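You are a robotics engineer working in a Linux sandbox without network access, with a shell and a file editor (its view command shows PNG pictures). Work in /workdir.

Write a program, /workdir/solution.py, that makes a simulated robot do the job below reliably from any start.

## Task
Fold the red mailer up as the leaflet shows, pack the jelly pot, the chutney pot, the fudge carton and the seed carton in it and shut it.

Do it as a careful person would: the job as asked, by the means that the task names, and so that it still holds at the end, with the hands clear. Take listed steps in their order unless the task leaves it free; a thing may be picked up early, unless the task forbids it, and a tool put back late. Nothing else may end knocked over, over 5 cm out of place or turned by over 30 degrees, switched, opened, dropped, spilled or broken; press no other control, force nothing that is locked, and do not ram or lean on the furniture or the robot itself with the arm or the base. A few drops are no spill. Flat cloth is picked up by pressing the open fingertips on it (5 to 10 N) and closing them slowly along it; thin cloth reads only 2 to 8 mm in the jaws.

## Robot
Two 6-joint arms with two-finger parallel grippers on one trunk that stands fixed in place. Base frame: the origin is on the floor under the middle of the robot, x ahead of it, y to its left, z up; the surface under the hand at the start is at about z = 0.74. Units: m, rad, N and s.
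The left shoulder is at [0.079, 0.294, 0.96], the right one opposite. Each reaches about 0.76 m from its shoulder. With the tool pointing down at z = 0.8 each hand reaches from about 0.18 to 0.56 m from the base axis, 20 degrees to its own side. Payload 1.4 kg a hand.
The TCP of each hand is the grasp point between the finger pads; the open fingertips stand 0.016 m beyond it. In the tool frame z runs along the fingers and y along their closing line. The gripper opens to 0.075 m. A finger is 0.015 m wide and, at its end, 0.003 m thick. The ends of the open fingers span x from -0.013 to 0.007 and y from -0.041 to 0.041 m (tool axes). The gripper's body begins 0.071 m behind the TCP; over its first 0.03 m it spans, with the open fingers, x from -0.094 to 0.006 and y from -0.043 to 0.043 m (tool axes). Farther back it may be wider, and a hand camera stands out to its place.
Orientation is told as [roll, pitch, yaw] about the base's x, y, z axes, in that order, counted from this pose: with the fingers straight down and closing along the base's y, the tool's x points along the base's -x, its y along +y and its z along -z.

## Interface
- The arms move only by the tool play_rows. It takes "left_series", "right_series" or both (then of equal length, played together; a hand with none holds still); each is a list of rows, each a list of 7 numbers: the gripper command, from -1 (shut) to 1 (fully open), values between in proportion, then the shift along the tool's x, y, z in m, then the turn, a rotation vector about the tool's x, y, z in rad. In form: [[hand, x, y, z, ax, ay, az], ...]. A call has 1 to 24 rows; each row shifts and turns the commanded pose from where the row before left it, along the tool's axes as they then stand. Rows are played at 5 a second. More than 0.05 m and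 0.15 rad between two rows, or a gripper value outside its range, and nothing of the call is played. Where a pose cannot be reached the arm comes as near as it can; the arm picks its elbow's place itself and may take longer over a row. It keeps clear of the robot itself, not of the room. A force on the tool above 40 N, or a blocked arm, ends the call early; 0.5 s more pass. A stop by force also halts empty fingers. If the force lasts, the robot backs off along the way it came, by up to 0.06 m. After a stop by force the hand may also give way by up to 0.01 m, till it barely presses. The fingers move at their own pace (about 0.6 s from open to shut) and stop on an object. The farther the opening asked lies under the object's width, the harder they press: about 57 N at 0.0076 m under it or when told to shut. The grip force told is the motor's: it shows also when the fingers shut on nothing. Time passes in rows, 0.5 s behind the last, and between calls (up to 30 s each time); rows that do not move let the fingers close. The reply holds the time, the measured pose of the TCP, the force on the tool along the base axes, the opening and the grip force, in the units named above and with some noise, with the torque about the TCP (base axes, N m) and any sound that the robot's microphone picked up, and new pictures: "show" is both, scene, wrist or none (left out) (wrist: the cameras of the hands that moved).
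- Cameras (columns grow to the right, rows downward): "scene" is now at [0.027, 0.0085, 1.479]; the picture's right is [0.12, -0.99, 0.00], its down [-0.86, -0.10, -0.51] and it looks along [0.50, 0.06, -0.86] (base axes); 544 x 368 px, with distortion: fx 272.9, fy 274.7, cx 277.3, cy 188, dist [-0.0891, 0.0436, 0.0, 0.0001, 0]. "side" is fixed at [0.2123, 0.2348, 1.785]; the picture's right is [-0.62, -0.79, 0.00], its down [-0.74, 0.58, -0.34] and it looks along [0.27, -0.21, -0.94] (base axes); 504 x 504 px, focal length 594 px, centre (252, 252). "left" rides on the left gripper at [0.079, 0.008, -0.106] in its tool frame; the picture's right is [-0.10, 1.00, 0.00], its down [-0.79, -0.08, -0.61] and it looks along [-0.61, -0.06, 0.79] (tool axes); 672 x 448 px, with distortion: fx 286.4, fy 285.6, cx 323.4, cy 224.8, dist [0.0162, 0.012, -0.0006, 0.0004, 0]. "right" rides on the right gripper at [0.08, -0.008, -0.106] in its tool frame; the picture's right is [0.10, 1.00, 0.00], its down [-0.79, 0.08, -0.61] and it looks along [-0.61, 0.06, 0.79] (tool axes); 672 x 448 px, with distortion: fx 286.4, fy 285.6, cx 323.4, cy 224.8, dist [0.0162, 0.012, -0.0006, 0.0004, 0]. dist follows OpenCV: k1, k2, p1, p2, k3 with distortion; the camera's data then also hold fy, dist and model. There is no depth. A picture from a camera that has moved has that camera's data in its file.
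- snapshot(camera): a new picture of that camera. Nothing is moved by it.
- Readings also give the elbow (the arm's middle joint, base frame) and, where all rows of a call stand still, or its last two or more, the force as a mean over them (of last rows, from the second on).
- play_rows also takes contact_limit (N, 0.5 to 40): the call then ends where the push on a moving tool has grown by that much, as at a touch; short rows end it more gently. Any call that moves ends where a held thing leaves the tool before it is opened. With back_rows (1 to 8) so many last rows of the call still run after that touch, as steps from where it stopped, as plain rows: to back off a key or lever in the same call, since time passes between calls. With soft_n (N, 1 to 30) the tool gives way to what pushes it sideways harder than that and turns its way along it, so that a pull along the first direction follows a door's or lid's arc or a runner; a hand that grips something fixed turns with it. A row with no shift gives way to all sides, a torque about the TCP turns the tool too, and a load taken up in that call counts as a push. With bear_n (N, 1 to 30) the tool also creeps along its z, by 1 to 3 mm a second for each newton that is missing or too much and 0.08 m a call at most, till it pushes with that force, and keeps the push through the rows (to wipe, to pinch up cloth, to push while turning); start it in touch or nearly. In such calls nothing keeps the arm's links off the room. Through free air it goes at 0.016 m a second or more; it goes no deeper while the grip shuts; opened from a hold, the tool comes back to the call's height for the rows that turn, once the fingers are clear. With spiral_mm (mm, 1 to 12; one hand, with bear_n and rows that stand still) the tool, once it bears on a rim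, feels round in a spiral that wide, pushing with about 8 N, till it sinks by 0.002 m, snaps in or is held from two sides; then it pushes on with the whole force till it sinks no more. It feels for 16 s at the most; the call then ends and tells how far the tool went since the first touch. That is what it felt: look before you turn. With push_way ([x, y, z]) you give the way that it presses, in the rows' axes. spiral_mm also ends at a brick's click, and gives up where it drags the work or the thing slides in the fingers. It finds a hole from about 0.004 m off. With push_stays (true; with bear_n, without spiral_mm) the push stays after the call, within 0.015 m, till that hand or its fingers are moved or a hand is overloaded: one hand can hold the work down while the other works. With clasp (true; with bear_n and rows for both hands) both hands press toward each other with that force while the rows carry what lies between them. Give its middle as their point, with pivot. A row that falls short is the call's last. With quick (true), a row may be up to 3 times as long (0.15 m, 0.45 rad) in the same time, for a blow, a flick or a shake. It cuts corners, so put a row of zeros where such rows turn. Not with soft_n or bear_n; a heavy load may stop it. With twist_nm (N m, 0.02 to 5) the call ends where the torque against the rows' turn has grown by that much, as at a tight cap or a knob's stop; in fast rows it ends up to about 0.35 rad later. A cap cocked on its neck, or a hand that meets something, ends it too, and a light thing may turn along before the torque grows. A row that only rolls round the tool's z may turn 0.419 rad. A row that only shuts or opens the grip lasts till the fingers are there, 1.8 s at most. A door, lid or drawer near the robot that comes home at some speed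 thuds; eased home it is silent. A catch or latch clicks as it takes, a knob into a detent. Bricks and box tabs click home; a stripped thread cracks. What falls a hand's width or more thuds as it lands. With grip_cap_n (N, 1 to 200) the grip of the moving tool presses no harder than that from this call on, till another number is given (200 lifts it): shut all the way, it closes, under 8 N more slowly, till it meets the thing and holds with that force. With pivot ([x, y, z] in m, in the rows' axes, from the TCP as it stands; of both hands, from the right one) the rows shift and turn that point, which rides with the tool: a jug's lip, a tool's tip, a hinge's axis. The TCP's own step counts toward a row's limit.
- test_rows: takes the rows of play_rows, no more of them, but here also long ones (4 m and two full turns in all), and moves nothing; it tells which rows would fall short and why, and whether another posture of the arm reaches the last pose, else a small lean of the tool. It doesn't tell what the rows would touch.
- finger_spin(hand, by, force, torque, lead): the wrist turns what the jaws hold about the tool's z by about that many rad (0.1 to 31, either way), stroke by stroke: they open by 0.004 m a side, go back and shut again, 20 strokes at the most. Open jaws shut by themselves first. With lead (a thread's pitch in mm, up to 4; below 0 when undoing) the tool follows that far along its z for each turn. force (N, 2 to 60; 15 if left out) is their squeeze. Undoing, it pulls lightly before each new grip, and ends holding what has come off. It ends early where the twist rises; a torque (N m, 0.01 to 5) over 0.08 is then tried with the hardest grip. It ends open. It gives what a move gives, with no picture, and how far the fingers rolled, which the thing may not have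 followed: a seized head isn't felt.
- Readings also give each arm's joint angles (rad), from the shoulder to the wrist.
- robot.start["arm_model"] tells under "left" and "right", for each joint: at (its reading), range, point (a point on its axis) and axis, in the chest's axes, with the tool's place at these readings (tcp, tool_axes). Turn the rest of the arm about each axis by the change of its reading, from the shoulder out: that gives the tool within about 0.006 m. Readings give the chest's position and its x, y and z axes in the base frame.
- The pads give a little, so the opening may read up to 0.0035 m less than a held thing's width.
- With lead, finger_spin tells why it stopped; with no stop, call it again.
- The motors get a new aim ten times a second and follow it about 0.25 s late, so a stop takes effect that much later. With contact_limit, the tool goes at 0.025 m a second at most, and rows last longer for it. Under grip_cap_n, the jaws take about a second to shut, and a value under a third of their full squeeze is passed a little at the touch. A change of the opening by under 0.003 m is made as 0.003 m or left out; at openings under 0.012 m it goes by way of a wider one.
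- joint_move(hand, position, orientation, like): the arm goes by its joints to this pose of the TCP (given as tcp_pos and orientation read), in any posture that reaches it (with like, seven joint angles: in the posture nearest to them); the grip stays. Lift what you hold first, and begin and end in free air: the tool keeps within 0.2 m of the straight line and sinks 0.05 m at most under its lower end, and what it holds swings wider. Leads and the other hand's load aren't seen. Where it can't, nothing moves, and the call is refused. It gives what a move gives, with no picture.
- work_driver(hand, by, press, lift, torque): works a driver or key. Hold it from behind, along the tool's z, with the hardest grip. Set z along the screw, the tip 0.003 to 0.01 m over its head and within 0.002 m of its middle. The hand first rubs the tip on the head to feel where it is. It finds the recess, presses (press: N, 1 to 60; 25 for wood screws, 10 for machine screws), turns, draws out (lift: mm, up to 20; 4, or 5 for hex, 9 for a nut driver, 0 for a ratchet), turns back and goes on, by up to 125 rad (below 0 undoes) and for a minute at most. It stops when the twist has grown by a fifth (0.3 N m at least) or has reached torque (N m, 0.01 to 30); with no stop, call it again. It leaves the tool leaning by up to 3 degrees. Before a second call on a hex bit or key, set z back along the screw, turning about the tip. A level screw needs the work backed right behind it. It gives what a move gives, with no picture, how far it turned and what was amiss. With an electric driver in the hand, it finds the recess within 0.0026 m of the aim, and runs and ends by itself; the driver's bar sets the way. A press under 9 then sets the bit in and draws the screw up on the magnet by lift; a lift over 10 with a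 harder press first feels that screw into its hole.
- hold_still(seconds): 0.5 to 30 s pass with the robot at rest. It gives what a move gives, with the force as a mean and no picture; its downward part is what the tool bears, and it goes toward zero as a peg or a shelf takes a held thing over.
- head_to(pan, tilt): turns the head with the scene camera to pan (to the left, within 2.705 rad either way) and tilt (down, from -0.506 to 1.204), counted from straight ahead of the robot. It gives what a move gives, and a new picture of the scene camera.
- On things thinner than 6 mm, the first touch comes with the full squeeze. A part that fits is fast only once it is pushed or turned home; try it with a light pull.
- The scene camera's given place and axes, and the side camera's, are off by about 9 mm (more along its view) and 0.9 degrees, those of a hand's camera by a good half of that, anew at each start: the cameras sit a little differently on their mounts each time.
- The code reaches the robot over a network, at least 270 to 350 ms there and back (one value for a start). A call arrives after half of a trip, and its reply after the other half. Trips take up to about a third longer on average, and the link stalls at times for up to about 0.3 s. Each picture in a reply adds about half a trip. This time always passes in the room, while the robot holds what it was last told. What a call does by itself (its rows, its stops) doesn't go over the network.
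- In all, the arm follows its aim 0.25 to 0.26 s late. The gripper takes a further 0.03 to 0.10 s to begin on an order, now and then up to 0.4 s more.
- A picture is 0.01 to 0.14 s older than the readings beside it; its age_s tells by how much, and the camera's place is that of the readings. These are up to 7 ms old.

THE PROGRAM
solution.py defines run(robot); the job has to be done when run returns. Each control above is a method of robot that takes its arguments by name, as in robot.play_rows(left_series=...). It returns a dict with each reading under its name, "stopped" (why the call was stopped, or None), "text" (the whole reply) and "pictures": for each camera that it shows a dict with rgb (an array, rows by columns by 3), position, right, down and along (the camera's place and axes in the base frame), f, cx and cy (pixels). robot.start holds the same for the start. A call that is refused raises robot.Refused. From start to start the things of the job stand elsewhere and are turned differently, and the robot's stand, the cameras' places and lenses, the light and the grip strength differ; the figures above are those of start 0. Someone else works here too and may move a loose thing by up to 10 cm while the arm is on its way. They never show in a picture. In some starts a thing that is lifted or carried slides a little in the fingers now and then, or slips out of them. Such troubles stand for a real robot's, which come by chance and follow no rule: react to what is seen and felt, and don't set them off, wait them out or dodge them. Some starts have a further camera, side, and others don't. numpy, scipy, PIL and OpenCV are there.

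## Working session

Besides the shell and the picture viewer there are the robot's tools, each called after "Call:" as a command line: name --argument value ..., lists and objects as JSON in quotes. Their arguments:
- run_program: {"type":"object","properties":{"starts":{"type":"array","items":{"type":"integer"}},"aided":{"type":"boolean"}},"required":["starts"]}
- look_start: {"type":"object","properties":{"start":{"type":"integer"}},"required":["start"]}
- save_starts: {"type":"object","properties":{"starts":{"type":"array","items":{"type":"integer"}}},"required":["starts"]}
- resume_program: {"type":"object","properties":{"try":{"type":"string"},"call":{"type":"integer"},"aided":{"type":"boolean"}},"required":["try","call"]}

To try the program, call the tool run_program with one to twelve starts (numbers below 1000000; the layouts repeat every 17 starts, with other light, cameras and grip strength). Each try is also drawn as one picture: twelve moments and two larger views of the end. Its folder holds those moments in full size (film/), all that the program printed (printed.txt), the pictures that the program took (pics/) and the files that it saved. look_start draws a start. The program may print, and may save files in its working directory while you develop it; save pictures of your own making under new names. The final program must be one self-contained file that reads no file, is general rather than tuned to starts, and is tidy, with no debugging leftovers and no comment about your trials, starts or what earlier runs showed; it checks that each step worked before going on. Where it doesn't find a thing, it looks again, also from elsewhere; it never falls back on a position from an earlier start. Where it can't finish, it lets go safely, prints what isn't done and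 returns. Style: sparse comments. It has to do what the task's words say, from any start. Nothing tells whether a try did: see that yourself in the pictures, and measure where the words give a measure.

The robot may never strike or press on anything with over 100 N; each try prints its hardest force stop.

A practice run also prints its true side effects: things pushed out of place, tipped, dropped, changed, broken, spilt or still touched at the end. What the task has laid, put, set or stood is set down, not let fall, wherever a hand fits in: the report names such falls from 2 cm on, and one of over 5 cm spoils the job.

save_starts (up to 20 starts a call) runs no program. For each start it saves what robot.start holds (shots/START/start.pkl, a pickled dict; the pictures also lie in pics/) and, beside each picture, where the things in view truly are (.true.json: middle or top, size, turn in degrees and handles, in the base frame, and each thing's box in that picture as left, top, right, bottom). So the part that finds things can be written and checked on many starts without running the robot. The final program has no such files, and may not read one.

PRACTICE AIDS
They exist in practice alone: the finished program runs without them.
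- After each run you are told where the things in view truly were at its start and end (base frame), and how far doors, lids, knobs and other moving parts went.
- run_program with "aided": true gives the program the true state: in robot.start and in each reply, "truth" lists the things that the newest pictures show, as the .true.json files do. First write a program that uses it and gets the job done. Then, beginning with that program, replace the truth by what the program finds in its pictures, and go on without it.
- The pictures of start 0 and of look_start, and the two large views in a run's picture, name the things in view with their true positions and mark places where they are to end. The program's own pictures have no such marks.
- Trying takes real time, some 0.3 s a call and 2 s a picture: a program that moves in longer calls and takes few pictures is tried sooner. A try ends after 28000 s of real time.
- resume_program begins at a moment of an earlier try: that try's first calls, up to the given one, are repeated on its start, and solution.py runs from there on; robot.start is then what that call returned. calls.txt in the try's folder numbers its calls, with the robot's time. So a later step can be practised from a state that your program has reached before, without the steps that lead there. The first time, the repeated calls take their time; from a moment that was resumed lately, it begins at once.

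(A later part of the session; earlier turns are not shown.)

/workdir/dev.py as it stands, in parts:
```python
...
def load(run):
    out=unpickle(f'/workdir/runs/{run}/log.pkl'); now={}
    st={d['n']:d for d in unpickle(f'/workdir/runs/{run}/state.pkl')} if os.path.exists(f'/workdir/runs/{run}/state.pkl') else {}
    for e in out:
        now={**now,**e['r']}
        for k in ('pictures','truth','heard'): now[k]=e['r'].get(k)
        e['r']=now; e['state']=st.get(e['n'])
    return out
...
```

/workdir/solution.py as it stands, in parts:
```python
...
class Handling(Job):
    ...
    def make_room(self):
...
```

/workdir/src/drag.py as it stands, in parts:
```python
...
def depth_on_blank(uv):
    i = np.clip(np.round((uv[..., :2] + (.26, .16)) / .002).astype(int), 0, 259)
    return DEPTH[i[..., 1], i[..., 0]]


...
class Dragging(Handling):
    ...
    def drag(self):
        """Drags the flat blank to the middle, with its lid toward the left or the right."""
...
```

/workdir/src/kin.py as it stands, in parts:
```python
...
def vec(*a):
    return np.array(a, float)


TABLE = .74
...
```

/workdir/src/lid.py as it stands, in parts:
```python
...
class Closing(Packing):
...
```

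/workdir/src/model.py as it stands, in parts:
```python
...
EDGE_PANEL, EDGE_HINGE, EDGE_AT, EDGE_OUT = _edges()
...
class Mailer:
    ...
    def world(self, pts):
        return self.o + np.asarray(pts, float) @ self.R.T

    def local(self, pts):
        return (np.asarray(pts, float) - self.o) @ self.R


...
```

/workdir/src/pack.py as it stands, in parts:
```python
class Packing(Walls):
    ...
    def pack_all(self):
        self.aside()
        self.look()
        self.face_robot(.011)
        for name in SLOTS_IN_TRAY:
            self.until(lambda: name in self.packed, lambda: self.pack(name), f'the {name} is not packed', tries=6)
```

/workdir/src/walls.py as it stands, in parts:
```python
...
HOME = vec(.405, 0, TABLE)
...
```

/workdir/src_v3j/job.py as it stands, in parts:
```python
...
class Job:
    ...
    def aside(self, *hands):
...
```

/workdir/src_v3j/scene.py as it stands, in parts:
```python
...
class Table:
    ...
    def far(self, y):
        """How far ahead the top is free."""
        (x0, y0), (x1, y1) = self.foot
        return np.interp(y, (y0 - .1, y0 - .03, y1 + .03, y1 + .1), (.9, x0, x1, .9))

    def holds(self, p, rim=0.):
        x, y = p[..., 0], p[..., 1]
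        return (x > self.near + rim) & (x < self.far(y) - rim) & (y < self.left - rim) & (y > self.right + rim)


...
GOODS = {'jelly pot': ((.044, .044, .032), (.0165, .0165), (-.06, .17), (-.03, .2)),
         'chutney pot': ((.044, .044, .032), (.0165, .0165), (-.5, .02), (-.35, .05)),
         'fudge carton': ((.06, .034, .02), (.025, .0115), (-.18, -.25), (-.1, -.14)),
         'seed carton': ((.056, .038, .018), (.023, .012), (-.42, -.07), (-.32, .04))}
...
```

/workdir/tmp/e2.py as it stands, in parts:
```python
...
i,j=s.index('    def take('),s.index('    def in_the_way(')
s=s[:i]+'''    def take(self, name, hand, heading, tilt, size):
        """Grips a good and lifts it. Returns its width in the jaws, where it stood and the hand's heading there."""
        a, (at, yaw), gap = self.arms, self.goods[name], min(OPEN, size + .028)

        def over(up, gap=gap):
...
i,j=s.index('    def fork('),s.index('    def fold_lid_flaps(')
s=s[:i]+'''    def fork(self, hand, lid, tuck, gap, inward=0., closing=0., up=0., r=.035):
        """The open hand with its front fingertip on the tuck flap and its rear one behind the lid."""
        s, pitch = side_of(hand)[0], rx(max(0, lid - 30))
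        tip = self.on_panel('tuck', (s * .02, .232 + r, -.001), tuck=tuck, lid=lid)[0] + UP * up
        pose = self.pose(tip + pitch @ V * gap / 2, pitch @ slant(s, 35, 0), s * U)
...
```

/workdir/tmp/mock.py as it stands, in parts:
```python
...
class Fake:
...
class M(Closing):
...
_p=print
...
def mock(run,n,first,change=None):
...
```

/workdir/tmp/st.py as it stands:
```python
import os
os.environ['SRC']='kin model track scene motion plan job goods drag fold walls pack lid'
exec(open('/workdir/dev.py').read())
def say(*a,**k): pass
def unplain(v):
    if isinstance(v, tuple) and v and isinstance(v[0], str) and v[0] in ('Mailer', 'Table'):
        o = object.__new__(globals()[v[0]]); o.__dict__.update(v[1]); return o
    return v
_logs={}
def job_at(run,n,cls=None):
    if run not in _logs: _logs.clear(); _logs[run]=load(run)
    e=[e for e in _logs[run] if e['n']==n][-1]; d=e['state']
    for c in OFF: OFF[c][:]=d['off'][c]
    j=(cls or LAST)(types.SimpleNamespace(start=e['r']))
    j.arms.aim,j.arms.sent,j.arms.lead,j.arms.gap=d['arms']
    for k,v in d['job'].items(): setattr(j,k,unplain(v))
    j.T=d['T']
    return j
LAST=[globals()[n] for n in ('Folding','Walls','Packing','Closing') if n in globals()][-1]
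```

```bash
cd /workdir && cat > tmp/mc.py <<'EOF'
# Monte Carlo of made-up layouts through make_room + drag + pack (kinematics only): mc.py FROM TO
import sys,os
os.environ['OMP_NUM_THREADS']=os.environ['OPENBLAS_NUM_THREADS']='1'
args=sys.argv[1:]; sys.argv=sys.argv[:1]
exec(open('/workdir/tmp/mock.py').read())
import pickle
cv2.setNumThreads(1)
TABS=pickle.load(open('/workdir/tmp/tables.pkl','rb'))
j0=job_at('071_start221',58); NOW=dict(j0.arms.now)
def layout(seed):
    rng=np.random.default_rng(seed); t=object.__new__(Table); t.__dict__.update(TABS[int(rng.integers(17))][0]); mid=(t.left+t.right)/2
    while True:
        m=Mailer((rng.uniform(.29,.5),mid+rng.uniform(-.1,.1),TABLE),rng.uniform(-180,180) if seed%3==0 else rng.uniform(-135,90)); rim=m.world(EDGE_AT)
        if (t.far(rim[:,1])-rim[:,0]).min()>.005 and rim[:,0].min()>t.near-.07: break
    goods={}
    for name in GOODS:
        s=1 if 'pot' in name else -1
        while True:
            at=vec(rng.uniform(t.near+.035,t.near+.42),mid+s*rng.uniform(.17,.49),TABLE)
            if t.holds(at,.035) and np.linalg.norm((rim-at)[:,:2],axis=1).min()>.045 and depth_on_blank(m.local(at))==0 and all(np.linalg.norm(at-o)>.085 for o,_ in goods.values()): break
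        goods[name]=(at,0 if s>0 else rng.uniform(0,180))
    return t,m,goods
class MC(M):
    def look_at_blank(s): pass
    def check_tray(s,hand,name): s.packed[name]=vec(0,0); s.parks-=1
    def set_down(s,name,hand,tilt,size,at,heading,high):
        Closing.set_down(s,name,hand,tilt,size,at,heading,high); s.robot.hold=None; s.parks+=1
        s.all_goods[name]=(at[-1],0 if 'pot' in name else heading+90*(size!=GOODS[name][0][1]))
    def drag_toward(s,g): s.drags+=1; super().drag_toward(g)
def one(seed,verbose=False):
    global J
    t,m,goods=layout(seed); f=Fake(NOW); J=j=MC(f); f.job=j; j.table,j.box,j.all_goods,j.parks,j.drags=t,m,dict(goods),0,0; t0=time.time(); st='room'; res='ok'
    try:
        j.make_room(); st='drag'; j.drag(); st='pack'
        j.box=Mailer(HOME,-90,dict(front=89.4,back=89.4,lid=0,**{k+l:v for l in 'LR' for k,v in dict(fear=89.4,bear=89.4,outer=89.6,top=86,inner=94).items()})) if not j.aside() else None
        j.pack_all()
    except Trouble as e: res=f'FAIL {st} {e}'
    _p(seed,res,f'parks {j.parks} drags {j.drags} cpu {time.time()-t0:.0f}',f'M({m.o[0]:.2f},{m.o[1]:.2f},{m.yaw:.0f})' if res!='ok' else '',
       ' '.join(f'{n[0]}({a[0]:.2f},{a[1]:.2f},{y:.0f})' for n,(a,y) in j.all_goods.items()) if res!='ok' else '',[(k[0],k[2],round(v[0],3)) for k,v in f.worst.items() if v[0]<0],flush=True)
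    return j
if args:
    for seed in range(int(args[0]),int(args[1])): one(seed)
EOF
timeout 500 python3 tmp/mc.py 0 4 2>&1 | tail -20
```

```text
no way aside left
0 ok parks 3 drags 1 cpu 32   []
1 ok parks 4 drags 2 cpu 28   []
no way aside left
2 ok parks 3 drags 2 cpu 32   [('self', 'drag/drag_toward/drag_toward', np.float64(-0.02))]
3 ok parks 2 drags 1 cpu 28   []
```

```bash
cd /workdir && cp solution.py final_093.py && rm -rf src_v3k && cp -r src src_v3k; (nohup nice -n 19 python3 tmp/mc.py 4 200 > tmp/mc.out 2>&1 &)
```

```text
(no output)
```

Call:
run_program --starts '[310,311,312,313,314,315,316,317,318,319]'

```text
start 310: the program ran to its end; ended at 566 s after 285 calls; force stops 0; side effects: none; picture: runs/093_start310/film.png
truly, at the start (base frame, m): red mailer middle [0.489, 0.062, 0.741], turned -40.0 degrees; jelly pot middle [0.388, 0.514, 0.756], turned -126.0 degrees; red mailer inside top [0.492, 0.065, 0.743], turned -40.0 degrees; chutney pot middle [0.501, 0.368, 0.756], turned -58.0 degrees; fudge carton middle [0.686, -0.193, 0.75], turned 161.0 degrees; seed carton middle [0.458, -0.266, 0.749], turned 65.0 degrees; red mailer left lid wing middle [0.515, 0.269, 0.741], turned to 0.0 degrees (shut 90.0, open 0.0); red mailer left inner wall middle [0.338, 0.188, 0.741], turned to 0.0 degrees (shut 90.0, open 0.0); red mailer left back ear middle [0.448, 0.209, 0.741], turned to 0.0 degrees (shut 90.0, open 0.0)
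truly, at the end (base frame, m): red mailer middle [0.407, 0.001, 0.741], turned -89.0 degrees; jelly pot middle [0.388, 0.514, 0.756], turned -126.0 degrees; red mailer inside top [0.411, 0.001, 0.743], turned -89.0 degrees; chutney pot middle [0.497, 0.457, 0.756], turned -46.0 degrees; fudge carton middle [0.51, -0.503, 0.75], turned 155.0 degrees; seed carton middle [0.404, -0.451, 0.749], turned -26.0 degrees; red mailer right inner wall middle [0.412, -0.195, 0.742], turned to -0.0 degrees (shut 90.0, open 0.0); red mailer left inner wall middle [0.402, 0.198, 0.742], turned to 0.0 degrees (shut 90.0, open 0.0)
truly, parts that move: red mailer left lid wing turns from 90 (shut) to 0 (open) degrees: 0 at the start, 0 to 0.2 on the way, 0.2 at the end; red mailer left inner wall turns from 90 (shut) to 0 (open) degrees: 0 at the start, 0 to 0 on the way, 0 at the end; red mailer left back ear turns from 90 (shut) to 0 (open) degrees: 0 at the start, -7 to 0.1 on the way, -0.8 at the end; red mailer left wall top turns from 90 (shut) to 0 (open) degrees: 0 at the start, 0 to 0 on the way, 0 at the end; red mailer left outer wall turns from 90 (shut) to 0 (open) degrees: -0 at the start, -0.2 to 0.8 on the way, 0.1 at the end; red mailer left front ear turns from 90 (shut) to 0 (open) degrees: -0 at the start, -27.9 to 0.2 on the way, -12.8 at the end; red mailer front wall turns from 90 (shut) to 0 (open) degrees: 0 at the start, 0 to 146.3 on the way, 87.2 at the end; red mailer back wall turns from 90 (shut) to 0 (open) degrees: -0 at the start, -0 to 139.3 on the way, 75.8 at the end
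Stopped: name 's' is not defined. Not done: turn the ears in; fold the side walls; pack the goods; fold the wings and the tuck flap; shut the lid.

start 311: the program ran to its end; ended at 533 s after 269 calls; force stops 0; side effects: none; picture: runs/093_start311/film.png
truly, at the start (base frame, m): red mailer middle [0.462, -0.146, 0.741], turned -68.0 degrees; jelly pot middle [0.492, 0.144, 0.756], turned 25.0 degrees; red mailer inside top [0.466, -0.144, 0.743], turned -68.0 degrees; chutney pot middle [0.449, 0.257, 0.756], turned 133.0 degrees; fudge carton middle [0.631, -0.511, 0.75], turned 178.0 degrees; seed carton middle [0.49, -0.484, 0.749], turned 171.0 degrees; red mailer left inner wall middle [0.388, 0.037, 0.741], turned to 0.0 degrees (shut 90.0, open 0.0); red mailer left front ear middle [0.335, -0.061, 0.741], turned to -0.0 degrees (shut 90.0, open 0.0); red mailer left wall top middle [0.4, 0.007, 0.741], turned to 0.0 degrees (shut 90.0, open 0.0); red mailer left outer wall middle [0.413, -0.023, 0.741], turned to -0.0 degrees (shut 90.0, open 0.0); red mailer front wall middle [0.381, -0.179, 0.741], turned to 0.0 degrees (shut 90.0, open 0.0); red mailer right front ear middle [0.43, -0.295, 0.741], turned to -0.0 degrees (shut 90.0, open 0.0); red mailer left back ear middle [0.495, 0.004, 0.741], turned to 0.0 degrees (shut 90.0, open 0.0); red mailer right outer wall middle [0.512, -0.268, 0.741], turned to -0.0 degrees (shut 90.0, open 0.0); red mailer right wall top middle [0.525, -0.298, 0.741], turned to 0.0 degrees (shut 90.0, open 0.0); red mailer right inner wall middle [0.537, -0.328, 0.741], turned to 0.0 degrees (shut 90.0, open 0.0)
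truly, at the end (base frame, m): red mailer middle [0.405, -0.003, 0.741], turned -90.0 degrees; jelly pot middle [0.531, 0.44, 0.756], turned 62.0 degrees; red mailer inside top [0.409, -0.003, 0.743], turned -90.0 degrees; chutney pot middle [0.408, 0.444, 0.756], turned 161.0 degrees; fudge carton middle [0.631, -0.511, 0.75], turned 178.0 degrees; seed carton middle [0.49, -0.484, 0.749], turned 171.0 degrees; red mailer left inner wall middle [0.406, 0.194, 0.742], turned to -0.0 degrees (shut 90.0, open 0.0); red mailer right inner wall middle [0.403, -0.2, 0.742], turned to -0.0 degrees (shut 90.0, open 0.0)
truly, parts that move: red mailer left inner wall turns from 90 (shut) to 0 (open) degrees: 0 at the start, 0 to 0 on the way, -0 at the end; red mailer left front ear turns from 90 (shut) to 0 (open) degrees: -0 at the start, -26.4 to 0.3 on the way, -11.9 at the end; red mailer left wall top turns from 90 (shut) to 0 (open) degrees: 0 at the start, 0 to 0 on the way, -0 at the end; red mailer left outer wall turns from 90 (shut) to 0 (open) degrees: -0 at the start, -0.1 to 1.5 on the way, 0.1 at the end; red mailer front wall turns from 90 (shut) to 0 (open) degrees: 0 at the start, 0 to 145.8 on the way, 87 at the end; red mailer right front ear turns from 90 (shut) to 0 (open) degrees: -0 at the start, -26.4 to 0.3 on the way, -11.9 at the end; red mailer left back ear turns from 90 (shut) to 0 (open) degrees: 0 at the start, -7.5 to 0.2 on the way, -0.8 at the end; red mailer right outer wall turns from 90 (shut) to 0 (open) degrees: -0 at the start, -0 to 1 on the way, 0.2 at the end
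Stopped: name 's' is not defined. Not done: turn the ears in; fold the side walls; pack the goods; fold the wings and the tuck flap; shut the lid.

start 312: the program ran to its end; ended at 515 s after 262 calls; force stops 0; side effects: none; picture: runs/093_start312/film.png
truly, at the start (base frame, m): red mailer middle [0.374, -0.029, 0.741], turned -16.0 degrees; jelly pot middle [0.271, 0.426, 0.756], turned 10.0 degrees; red mailer inside top [0.376, -0.025, 0.743], turned -16.0 degrees; chutney pot middle [0.572, 0.205, 0.756], turned -62.0 degrees; fudge carton middle [0.546, -0.358, 0.75], turned -146.0 degrees; seed carton middle [0.356, -0.229, 0.749], turned 65.0 degrees; red mailer front wall middle [0.35, -0.113, 0.741], turned to 0.0 degrees (shut 90.0, open 0.0); red mailer left lid wing middle [0.314, 0.171, 0.741], turned to 0.0 degrees (shut 90.0, open 0.0); red mailer lid middle [0.423, 0.139, 0.741], turned to -0.0 degrees (shut 90.0, open 0.0); red mailer left front ear middle [0.229, -0.077, 0.741], turned to -0.0 degrees (shut 90.0, open 0.0); red mailer tuck flap middle [0.446, 0.218, 0.741], turned to -0.0 degrees (shut 90.0, open 0.0); red mailer left back ear middle [0.277, 0.089, 0.741], turned to 0.0 degrees (shut 90.0, open 0.0); red mailer back wall middle [0.399, 0.056, 0.741], turned to -0.0 degrees (shut 90.0, open 0.0); red mailer left outer wall middle [0.247, 0.008, 0.741], turned to -0.0 degrees (shut 90.0, open 0.0); red mailer right front ear middle [0.472, -0.147, 0.741], turned to -0.0 degrees (shut 90.0, open 0.0); red mailer left wall top middle [0.216, 0.017, 0.741], turned to -0.0 degrees (shut 90.0, open 0.0)
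truly, at the end (base frame, m): red mailer middle [0.402, 0.0, 0.741], turned -89.0 degrees; jelly pot middle [0.271, 0.426, 0.756], turned 10.0 degrees; red mailer inside top [0.406, 0.0, 0.743], turned -89.0 degrees; chutney pot middle [0.395, 0.453, 0.756], turned -28.0 degrees; fudge carton middle [0.407, -0.449, 0.75], turned 156.0 degrees; seed carton middle [0.303, -0.448, 0.749], turned -59.0 degrees; red mailer right inner wall middle [0.404, -0.196, 0.743], turned to -0.0 degrees (shut 90.0, open 0.0); red mailer left inner wall middle [0.4, 0.197, 0.742], turned to -0.0 degrees (shut 90.0, open 0.0)
truly, parts that move: red mailer front wall turns from 90 (shut) to 0 (open) degrees: 0 at the start, 0 to 145.5 on the way, 86.7 at the end; red mailer left lid wing turns from 90 (shut) to 0 (open) degrees: 0 at the start, 0 to 0.2 on the way, 0.2 at the end; red mailer lid turns from 90 (shut) to 0 (open) degrees: -0 at the start, -0 to 24.5 on the way, 9 at the end; red mailer left front ear turns from 90 (shut) to 0 (open) degrees: -0 at the start, -25.6 to 0.1 on the way, -11.4 at the end; red mailer tuck flap turns from 90 (shut) to 0 (open) degrees: -0 at the start, -1.1 to 5.2 on the way, -1 at the end; red mailer left back ear turns from 90 (shut) to 0 (open) degrees: 0 at the start, -8 to 0.2 on the way, -0.8 at the end; red mailer back wall turns from 90 (shut) to 0 (open) degrees: -0 at the start, -0 to 139.8 on the way, 80 at the end; red mailer left outer wall turns from 90 (shut) to 0 (open) degrees: -0 at the start, -0 to 0.8 on the way, 0 at the end
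Stopped: name 's' is not defined. Not done: turn the ears in; fold the side walls; pack the goods; fold the wings and the tuck flap; shut the lid.

start 313: the program ran to its end; ended at 598 s after 292 calls; force stops 0; side effects: none; picture: runs/093_start313/film.png
truly, at the start (base frame, m): red mailer middle [0.453, 0.082, 0.741], turned -34.0 degrees; jelly pot middle [0.418, 0.341, 0.756], turned 16.0 degrees; red mailer inside top [0.455, 0.086, 0.743], turned -34.0 degrees; chutney pot middle [0.311, 0.334, 0.756], turned 78.0 degrees; fudge carton middle [0.571, -0.339, 0.75], turned 98.0 degrees; seed carton middle [0.513, -0.135, 0.749], turned -3.0 degrees; red mailer left wall top middle [0.317, 0.175, 0.741], turned to 0.0 degrees (shut 90.0, open 0.0); red mailer left outer wall middle [0.344, 0.157, 0.741], turned to -0.0 degrees (shut 90.0, open 0.0); red mailer left inner wall middle [0.291, 0.193, 0.741], turned to 0.0 degrees (shut 90.0, open 0.0); red mailer left back ear middle [0.398, 0.225, 0.741], turned to 0.0 degrees (shut 90.0, open 0.0); red mailer left front ear middle [0.3, 0.082, 0.741], turned to -0.0 degrees (shut 90.0, open 0.0); red mailer left lid wing middle [0.458, 0.291, 0.741], turned to 0.0 degrees (shut 90.0, open 0.0); red mailer back wall middle [0.503, 0.155, 0.741], turned to -0.0 degrees (shut 90.0, open 0.0); red mailer front wall middle [0.404, 0.01, 0.741], turned to 0.0 degrees (shut 90.0, open 0.0); red mailer lid middle [0.551, 0.226, 0.741], turned to -0.0 degrees (shut 90.0, open 0.0); red mailer tuck flap middle [0.598, 0.295, 0.741], turned to -0.0 degrees (shut 90.0, open 0.0)
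truly, at the end (base frame, m): red mailer middle [0.406, -0.001, 0.741], turned -89.0 degrees; jelly pot middle [0.4, 0.451, 0.756], turned 35.0 degrees; red mailer inside top [0.41, -0.001, 0.743], turned -89.0 degrees; chutney pot middle [0.302, 0.502, 0.756], turned 110.0 degrees; fudge carton middle [0.403, -0.45, 0.75], turned 156.0 degrees; seed carton middle [0.5, -0.5, 0.749], turned -24.0 degrees; red mailer left inner wall middle [0.403, 0.196, 0.742], turned to -0.0 degrees (shut 90.0, open 0.0); red mailer right inner wall middle [0.408, -0.198, 0.742], turned to -0.0 degrees (shut 90.0, open 0.0)
truly, parts that move: red mailer left wall top turns from 90 (shut) to 0 (open) degrees: 0 at the start, 0 to 0 on the way, 0 at the end; red mailer left outer wall turns from 90 (shut) to 0 (open) degrees: -0 at the start, -0 to 0.9 on the way, 0.2 at the end; red mailer left inner wall turns from 90 (shut) to 0 (open) degrees: 0 at the start, 0 to 0 on the way, -0 at the end; red mailer left back ear turns from 90 (shut) to 0 (open) degrees: 0 at the start, -7.9 to 0 on the way, -0.7 at the end; red mailer left front ear turns from 90 (shut) to 0 (open) degrees: -0 at the start, -27.8 to -0 on the way, -12.9 at the end; red mailer left lid wing turns from 90 (shut) to 0 (open) degrees: 0 at the start, 0 to 0.1 on the way, 0.1 at the end; red mailer back wall turns from 90 (shut) to 0 (open) degrees: -0 at the start, -0 to 139.8 on the way, 79.3 at the end; red mailer front wall turns from 90 (shut) to 0 (open) degrees: 0 at the start, 0 to 146.3 on the way, 87.2 at the end
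Stopped: name 's' is not defined. Not done: turn the ears in; fold the side walls; pack the goods; fold the wings and the tuck flap; shut the lid.

start 314: the program ran to its end; ended at 540 s after 277 calls; force stops 0; side effects: none; picture: runs/093_start314/film.png
truly, at the start (base frame, m): red mailer middle [0.421, 0.074, 0.741], turned -48.0 degrees; jelly pot middle [0.365, 0.292, 0.756], turned -144.0 degrees; red mailer inside top [0.424, 0.077, 0.743], turned -48.0 degrees; chutney pot middle [0.322, 0.499, 0.756], turned 95.0 degrees; fudge carton middle [0.319, -0.263, 0.75], turned -34.0 degrees; seed carton middle [0.497, -0.318, 0.749], turned -112.0 degrees; red mailer left outer wall middle [0.333, 0.173, 0.741], turned to -0.0 degrees (shut 90.0, open 0.0); red mailer left wall top middle [0.312, 0.197, 0.741], turned to 0.0 degrees (shut 90.0, open 0.0); red mailer left inner wall middle [0.29, 0.221, 0.741], turned to 0.0 degrees (shut 90.0, open 0.0); red mailer left back ear middle [0.402, 0.226, 0.741], turned to 0.0 degrees (shut 90.0, open 0.0); red mailer left front ear middle [0.273, 0.111, 0.741], turned to -0.0 degrees (shut 90.0, open 0.0); red mailer front wall middle [0.356, 0.016, 0.741], turned to 0.0 degrees (shut 90.0, open 0.0); red mailer left lid wing middle [0.477, 0.276, 0.741], turned to 0.0 degrees (shut 90.0, open 0.0); red mailer back wall middle [0.487, 0.133, 0.741], turned to -0.0 degrees (shut 90.0, open 0.0); red mailer right front ear middle [0.44, -0.078, 0.741], turned to -0.0 degrees (shut 90.0, open 0.0); red mailer lid middle [0.552, 0.19, 0.741], turned to -0.0 degrees (shut 90.0, open 0.0)
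truly, at the end (base frame, m): red mailer middle [0.416, -0.01, 0.741], turned -90.0 degrees; jelly pot middle [0.419, 0.441, 0.756], turned -121.0 degrees; red mailer inside top [0.42, -0.01, 0.743], turned -90.0 degrees; chutney pot middle [0.322, 0.499, 0.756], turned 95.0 degrees; fudge carton middle [0.3, -0.532, 0.75], turned -45.0 degrees; seed carton middle [0.403, -0.458, 0.749], turned 155.0 degrees; red mailer right inner wall middle [0.418, -0.206, 0.742], turned to -0.0 degrees (shut 90.0, open 0.0); red mailer left inner wall middle [0.415, 0.187, 0.742], turned to -0.1 degrees (shut 90.0, open 0.0)
truly, parts that move: red mailer left outer wall turns from 90 (shut) to 0 (open) degrees: -0 at the start, -0 to 1.4 on the way, 0.2 at the end; red mailer left wall top turns from 90 (shut) to 0 (open) degrees: 0 at the start, -0.1 to 0 on the way, -0.1 at the end; red mailer left inner wall turns from 90 (shut) to 0 (open) degrees: 0 at the start, -0.1 to 0 on the way, -0.1 at the end; red mailer left back ear turns from 90 (shut) to 0 (open) degrees: 0 at the start, -6.7 to 0.1 on the way, -0.8 at the end; red mailer left front ear turns from 90 (shut) to 0 (open) degrees: -0 at the start, -13.6 to 0.1 on the way, -0.9 at the end; red mailer front wall turns from 90 (shut) to 0 (open) degrees: 0 at the start, 0 to 141.3 on the way, 84.2 at the end; red mailer left lid wing turns from 90 (shut) to 0 (open) degrees: 0 at the start, 0 to 0.1 on the way, 0.1 at the end; red mailer back wall turns from 90 (shut) to 0 (open) degrees: -0 at the start, -0.1 to 139.2 on the way, 77 at the end
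Stopped: name 's' is not defined. Not done: turn the ears in; fold the side walls; pack the goods; fold the wings and the tuck flap; shut the lid.

start 315: the program ran to its end; ended at 499 s after 256 calls; force stops 0; side effects: none; picture: runs/093_start315/film.png
truly, at the start (base frame, m): red mailer middle [0.377, -0.114, 0.741], turned -80.0 degrees; jelly pot middle [0.328, 0.328, 0.756], turned -15.0 degrees; red mailer inside top [0.381, -0.114, 0.743], turned -80.0 degrees; chutney pot middle [0.538, 0.393, 0.756], turned 62.0 degrees; fudge carton middle [0.326, -0.467, 0.75], turned 87.0 degrees; seed carton middle [0.398, -0.538, 0.749], turned -38.0 degrees; red mailer left front ear middle [0.27, -0.005, 0.741], turned to -0.0 degrees (shut 90.0, open 0.0); red mailer left wall top middle [0.349, 0.048, 0.741], turned to 0.0 degrees (shut 90.0, open 0.0); red mailer left inner wall middle [0.343, 0.079, 0.741], turned to 0.0 degrees (shut 90.0, open 0.0); red mailer left outer wall middle [0.354, 0.016, 0.741], turned to -0.0 degrees (shut 90.0, open 0.0); red mailer right front ear middle [0.314, -0.253, 0.741], turned to -0.0 degrees (shut 90.0, open 0.0); red mailer right outer wall middle [0.4, -0.245, 0.741], turned to -0.0 degrees (shut 90.0, open 0.0); red mailer front wall middle [0.291, -0.13, 0.741], turned to 0.0 degrees (shut 90.0, open 0.0); red mailer right wall top middle [0.406, -0.277, 0.741], turned to 0.0 degrees (shut 90.0, open 0.0); red mailer left back ear middle [0.441, 0.025, 0.741], turned to 0.0 degrees (shut 90.0, open 0.0); red mailer right inner wall middle [0.412, -0.308, 0.741], turned to 0.0 degrees (shut 90.0, open 0.0)
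truly, at the end (base frame, m): red mailer middle [0.394, 0.002, 0.741], turned -89.0 degrees; jelly pot middle [0.313, 0.522, 0.756], turned 20.0 degrees; red mailer inside top [0.398, 0.002, 0.743], turned -89.0 degrees; chutney pot middle [0.388, 0.448, 0.756], turned 76.0 degrees; fudge carton middle [0.326, -0.467, 0.75], turned 87.0 degrees; seed carton middle [0.398, -0.538, 0.749], turned -38.0 degrees; red mailer left inner wall middle [0.391, 0.198, 0.742], turned to 0.0 degrees (shut 90.0, open 0.0); red mailer right inner wall middle [0.397, -0.195, 0.742], turned to -0.0 degrees (shut 90.0, open 0.0)
truly, parts that move: red mailer left front ear turns from 90 (shut) to 0 (open) degrees: -0 at the start, -27.9 to 0.1 on the way, -12.9 at the end; red mailer left wall top turns from 90 (shut) to 0 (open) degrees: 0 at the start, 0 to 0.1 on the way, 0 at the end; red mailer left inner wall turns from 90 (shut) to 0 (open) degrees: 0 at the start, 0 to 0 on the way, 0 at the end; red mailer left outer wall turns from 90 (shut) to 0 (open) degrees: -0 at the start, -0 to 0.9 on the way, 0.1 at the end; red mailer right front ear turns from 90 (shut) to 0 (open) degrees: -0 at the start, -27.9 to 0.2 on the way, -12.9 at the end; red mailer right outer wall turns from 90 (shut) to 0 (open) degrees: -0 at the start, -0 to 0.5 on the way, 0.1 at the end; red mailer front wall turns from 90 (shut) to 0 (open) degrees: 0 at the start, 0 to 146.4 on the way, 87.3 at the end; red mailer right wall top turns from 90 (shut) to 0 (open) degrees: 0 at the start, 0 to 0 on the way, -0 at the end
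Stopped: name 's' is not defined. Not done: turn the ears in; fold the side walls; pack the goods; fold the wings and the tuck flap; shut the lid.

start 316: the program ran to its end; ended at 581 s after 306 calls; force stops 0; side effects: none; picture: runs/093_start316/film.png
truly, at the start (base frame, m): red mailer middle [0.437, -0.013, 0.741], turned 50.0 degrees; jelly pot middle [0.406, 0.418, 0.756], turned 8.0 degrees; red mailer inside top [0.434, -0.01, 0.743], turned 50.0 degrees; chutney pot middle [0.604, 0.245, 0.756], turned -125.0 degrees; fudge carton middle [0.552, -0.2, 0.75], turned -102.0 degrees; seed carton middle [0.404, -0.371, 0.749], turned 85.0 degrees; red mailer left wall top middle [0.331, -0.14, 0.741], turned to 0.0 degrees (shut 90.0, open 0.0); red mailer right lid wing middle [0.375, 0.187, 0.741], turned to 0.0 degrees (shut 90.0, open 0.0); red mailer left inner wall middle [0.311, -0.164, 0.741], turned to 0.0 degrees (shut 90.0, open 0.0); red mailer left outer wall middle [0.352, -0.115, 0.741], turned to -0.0 degrees (shut 90.0, open 0.0); red mailer left back ear middle [0.289, -0.054, 0.741], turned to 0.0 degrees (shut 90.0, open 0.0); red mailer lid middle [0.303, 0.099, 0.741], turned to -0.0 degrees (shut 90.0, open 0.0); red mailer right back ear middle [0.451, 0.139, 0.741], turned to 0.0 degrees (shut 90.0, open 0.0); red mailer tuck flap middle [0.239, 0.152, 0.741], turned to -0.0 degrees (shut 90.0, open 0.0); red mailer left front ear middle [0.423, -0.165, 0.741], turned to -0.0 degrees (shut 90.0, open 0.0); red mailer back wall middle [0.369, 0.044, 0.741], turned to -0.0 degrees (shut 90.0, open 0.0)
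truly, at the end (base frame, m): red mailer middle [0.408, 0.0, 0.741], turned -91.0 degrees; jelly pot middle [0.402, 0.445, 0.756], turned 13.0 degrees; red mailer inside top [0.412, 0.0, 0.743], turned -91.0 degrees; chutney pot middle [0.516, 0.502, 0.756], turned -96.0 degrees; fudge carton middle [0.502, -0.499, 0.75], turned 154.0 degrees; seed carton middle [0.402, -0.451, 0.749], turned -24.0 degrees; red mailer right inner wall middle [0.406, -0.197, 0.742], turned to -0.0 degrees (shut 90.0, open 0.0); red mailer left inner wall middle [0.41, 0.197, 0.742], turned to 0.0 degrees (shut 90.0, open 0.0)
truly, parts that move: red mailer left wall top turns from 90 (shut) to 0 (open) degrees: 0 at the start, 0 to 0.1 on the way, 0 at the end; red mailer right lid wing turns from 90 (shut) to 0 (open) degrees: 0 at the start, 0 to 0.2 on the way, 0.2 at the end; red mailer left inner wall turns from 90 (shut) to 0 (open) degrees: 0 at the start, 0 to 0 on the way, 0 at the end; red mailer left outer wall turns from 90 (shut) to 0 (open) degrees: -0 at the start, -0 to 1.1 on the way, 0 at the end; red mailer left back ear turns from 90 (shut) to 0 (open) degrees: 0 at the start, -7 to 0.4 on the way, -0.8 at the end; red mailer lid turns from 90 (shut) to 0 (open) degrees: -0 at the start, -0 to 25.4 on the way, 9.7 at the end; red mailer right back ear turns from 90 (shut) to 0 (open) degrees: 0 at the start, -7 to 0.2 on the way, -0.8 at the end; red mailer tuck flap turns from 90 (shut) to 0 (open) degrees: -0 at the start, -0.3 to 5.2 on the way, -0.3 at the end
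Trying again: the seed carton is no longer where it was
Stopped: name 's' is not defined. Not done: turn the ears in; fold the side walls; pack the goods; fold the wings and the tuck flap; shut the lid.

start 317: the program ran to its end; ended at 591 s after 294 calls; force stops 0; side effects: none; picture: runs/093_start317/film.png
truly, at the start (base frame, m): red mailer middle [0.336, 0.114, 0.741], turned -88.0 degrees; jelly pot middle [0.248, 0.305, 0.756], turned -34.0 degrees; red mailer inside top [0.34, 0.114, 0.743], turned -88.0 degrees; chutney pot middle [0.571, 0.255, 0.756], turned -123.0 degrees; fudge carton middle [0.343, -0.198, 0.75], turned 40.0 degrees; seed carton middle [0.302, -0.301, 0.749], turned -172.0 degrees; red mailer right inner wall middle [0.344, -0.082, 0.741], turned to 0.0 degrees (shut 90.0, open 0.0); red mailer right wall top middle [0.342, -0.05, 0.741], turned to 0.0 degrees (shut 90.0, open 0.0); red mailer left outer wall middle [0.331, 0.247, 0.741], turned to -0.0 degrees (shut 90.0, open 0.0); red mailer right outer wall middle [0.341, -0.018, 0.741], turned to -0.0 degrees (shut 90.0, open 0.0); red mailer left back ear middle [0.418, 0.244, 0.741], turned to 0.0 degrees (shut 90.0, open 0.0); red mailer left wall top middle [0.33, 0.279, 0.741], turned to 0.0 degrees (shut 90.0, open 0.0); red mailer back wall middle [0.424, 0.118, 0.741], turned to -0.0 degrees (shut 90.0, open 0.0); red mailer right front ear middle [0.254, -0.015, 0.741], turned to -0.0 degrees (shut 90.0, open 0.0); red mailer left front ear middle [0.244, 0.237, 0.741], turned to -0.0 degrees (shut 90.0, open 0.0); red mailer front wall middle [0.248, 0.111, 0.741], turned to 0.0 degrees (shut 90.0, open 0.0)
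truly, at the end (base frame, m): red mailer middle [0.403, -0.007, 0.741], turned -90.0 degrees; jelly pot middle [0.326, 0.469, 0.756], turned -28.0 degrees; red mailer inside top [0.407, -0.007, 0.743], turned -90.0 degrees; chutney pot middle [0.458, 0.468, 0.756], turned -94.0 degrees; fudge carton middle [0.519, -0.458, 0.75], turned -19.0 degrees; seed carton middle [0.392, -0.456, 0.749], turned 155.0 degrees; red mailer left inner wall middle [0.402, 0.19, 0.742], turned to 0.0 degrees (shut 90.0, open 0.0); red mailer right inner wall middle [0.405, -0.203, 0.742], turned to 0.1 degrees (shut 90.0, open 0.0)
truly, parts that move: red mailer right inner wall turns from 90 (shut) to 0 (open) degrees: 0 at the start, 0 to 0.1 on the way, 0.1 at the end; red mailer right wall top turns from 90 (shut) to 0 (open) degrees: 0 at the start, 0 to 0.2 on the way, 0.1 at the end; red mailer left outer wall turns from 90 (shut) to 0 (open) degrees: -0 at the start, -0 to 0.9 on the way, 0.1 at the end; red mailer right outer wall turns from 90 (shut) to 0 (open) degrees: -0 at the start, -0 to 0.7 on the way, 0.1 at the end; red mailer left back ear turns from 90 (shut) to 0 (open) degrees: 0 at the start, -7.4 to 0.3 on the way, -0.7 at the end; red mailer left wall top turns from 90 (shut) to 0 (open) degrees: 0 at the start, 0 to 0 on the way, 0 at the end; red mailer back wall turns from 90 (shut) to 0 (open) degrees: -0 at the start, -0.1 to 139.6 on the way, 78.9 at the end; red mailer right front ear turns from 90 (shut) to 0 (open) degrees: -0 at the start, -26.5 to 0.1 on the way, -12 at the end
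Stopped: name 's' is not defined. Not done: turn the ears in; fold the side walls; pack the goods; fold the wings and the tuck flap; shut the lid.

start 318: the program ran to its end; ended at 493 s after 254 calls; force stops 0; side effects: none; picture: runs/093_start318/film.png
truly, at the start (base frame, m): red mailer middle [0.317, 0.119, 0.741], turned -105.0 degrees; jelly pot middle [0.342, 0.572, 0.756], turned 47.0 degrees; red mailer inside top [0.321, 0.118, 0.743], turned -105.0 degrees; chutney pot middle [0.319, 0.477, 0.756], turned -28.0 degrees; fudge carton middle [0.293, -0.172, 0.75], turned -124.0 degrees; seed carton middle [0.414, -0.138, 0.749], turned -97.0 degrees; red mailer right outer wall middle [0.282, -0.009, 0.741], turned to -0.0 degrees (shut 90.0, open 0.0); red mailer right front ear middle [0.2, 0.02, 0.741], turned to -0.0 degrees (shut 90.0, open 0.0); red mailer right wall top middle [0.273, -0.04, 0.741], turned to 0.0 degrees (shut 90.0, open 0.0); red mailer left front ear middle [0.267, 0.263, 0.741], turned to -0.0 degrees (shut 90.0, open 0.0); red mailer right inner wall middle [0.265, -0.071, 0.741], turned to 0.0 degrees (shut 90.0, open 0.0); red mailer left inner wall middle [0.369, 0.308, 0.741], turned to 0.0 degrees (shut 90.0, open 0.0); red mailer right back ear middle [0.367, -0.026, 0.741], turned to 0.0 degrees (shut 90.0, open 0.0); red mailer front wall middle [0.232, 0.142, 0.741], turned to 0.0 degrees (shut 90.0, open 0.0); red mailer left wall top middle [0.361, 0.278, 0.741], turned to 0.0 degrees (shut 90.0, open 0.0); red mailer left outer wall middle [0.352, 0.247, 0.741], turned to -0.0 degrees (shut 90.0, open 0.0)
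truly, at the end (base frame, m): red mailer middle [0.406, 0.001, 0.741], turned -90.0 degrees; jelly pot middle [0.342, 0.572, 0.756], turned 47.0 degrees; red mailer inside top [0.41, 0.001, 0.743], turned -90.0 degrees; chutney pot middle [0.319, 0.477, 0.756], turned -28.0 degrees; fudge carton middle [0.396, -0.45, 0.75], turned 154.0 degrees; seed carton middle [0.498, -0.45, 0.749], turned 161.0 degrees; dolly peg middle [0.231, -0.916, 0.748], turned -92.0 degrees; red mailer left inner wall middle [0.406, 0.198, 0.743], turned to -0.0 degrees (shut 90.0, open 0.0); red mailer right inner wall middle [0.406, -0.196, 0.742], turned to -0.0 degrees (shut 90.0, open 0.0)
truly, parts that move: red mailer right outer wall turns from 90 (shut) to 0 (open) degrees: -0 at the start, -0 to 0.9 on the way, 0.1 at the end; red mailer right front ear turns from 90 (shut) to 0 (open) degrees: -0 at the start, -27.9 to 0.4 on the way, -13.1 at the end; red mailer right wall top turns from 90 (shut) to 0 (open) degrees: 0 at the start, -0.1 to 0 on the way, -0 at the end; red mailer left front ear turns from 90 (shut) to 0 (open) degrees: -0 at the start, -27.9 to 0.1 on the way, -13.1 at the end; red mailer right inner wall turns from 90 (shut) to 0 (open) degrees: 0 at the start, 0 to 0 on the way, -0 at the end; red mailer left inner wall turns from 90 (shut) to 0 (open) degrees: 0 at the start, 0 to 0 on the way, -0 at the end; red mailer right back ear turns from 90 (shut) to 0 (open) degrees: 0 at the start, -9.4 to 0.3 on the way, -0.6 at the end; red mailer front wall turns from 90 (shut) to 0 (open) degrees: 0 at the start, 0 to 146.8 on the way, 87.6 at the end
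Stopped: name 's' is not defined. Not done: turn the ears in; fold the side walls; pack the goods; fold the wings and the tuck flap; shut the lid.

start 319: the program ran to its end; ended at 531 s after 278 calls; force stops 0; side effects: none; picture: runs/093_start319/film.png
truly, at the start (base frame, m): red mailer middle [0.439, -0.123, 0.741], turned -133.0 degrees; jelly pot middle [0.378, 0.131, 0.756], turned 4.0 degrees; red mailer inside top [0.442, -0.126, 0.743], turned -133.0 degrees; chutney pot middle [0.608, 0.267, 0.756], turned -154.0 degrees; fudge carton middle [0.437, -0.521, 0.75], turned -129.0 degrees; seed carton middle [0.508, -0.425, 0.749], turned 116.0 degrees; red mailer right inner wall middle [0.306, -0.268, 0.741], turned to 0.0 degrees (shut 90.0, open 0.0); red mailer right wall top middle [0.327, -0.245, 0.741], turned to 0.0 degrees (shut 90.0, open 0.0); red mailer right back ear middle [0.417, -0.275, 0.741], turned to 0.0 degrees (shut 90.0, open 0.0); red mailer right outer wall middle [0.349, -0.221, 0.741], turned to -0.0 degrees (shut 90.0, open 0.0); red mailer right lid wing middle [0.491, -0.326, 0.741], turned to 0.0 degrees (shut 90.0, open 0.0); red mailer right front ear middle [0.29, -0.157, 0.741], turned to -0.0 degrees (shut 90.0, open 0.0)
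truly, at the end (base frame, m): red mailer middle [0.405, 0.0, 0.741], turned -90.0 degrees; jelly pot middle [0.524, 0.452, 0.756], turned 50.0 degrees; red mailer inside top [0.409, 0.0, 0.743], turned -90.0 degrees; chutney pot middle [0.4, 0.453, 0.756], turned -125.0 degrees; fudge carton middle [0.437, -0.521, 0.75], turned -129.0 degrees; seed carton middle [0.351, -0.474, 0.749], turned 149.0 degrees; red mailer left inner wall middle [0.406, 0.197, 0.742], turned to -0.1 degrees (shut 90.0, open 0.0); red mailer right inner wall middle [0.404, -0.196, 0.742], turned to -0.0 degrees (shut 90.0, open 0.0)
truly, parts that move: red mailer right inner wall turns from 90 (shut) to 0 (open) degrees: 0 at the start, 0 to 0 on the way, -0 at the end; red mailer right wall top turns from 90 (shut) to 0 (open) degrees: 0 at the start, 0 to 0 on the way, 0 at the end; red mailer right back ear turns from 90 (shut) to 0 (open) degrees: 0 at the start, -6.8 to 0.2 on the way, -0.7 at the end; red mailer right outer wall turns from 90 (shut) to 0 (open) degrees: -0 at the start, -0 to 0.9 on the way, 0 at the end; red mailer right lid wing turns from 90 (shut) to 0 (open) degrees: 0 at the start, 0 to 0.3 on the way, 0.3 at the end; red mailer right front ear turns from 90 (shut) to 0 (open) degrees: -0 at the start, -27.4 to 0.2 on the way, -12.5 at the end; red mailer left front ear turns from 90 (shut) to 0 (open) degrees: -0 at the start, -27.4 to 0.2 on the way, -12.5 at the end; red mailer front wall turns from 90 (shut) to 0 (open) degrees: 0 at the start, 0 to 146.1 on the way, 87.1 at the end
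Stopped: name 's' is not defined. Not done: turn the ears in; fold the side walls; pack the goods; fold the wings and the tuck flap; shut the lid.
```

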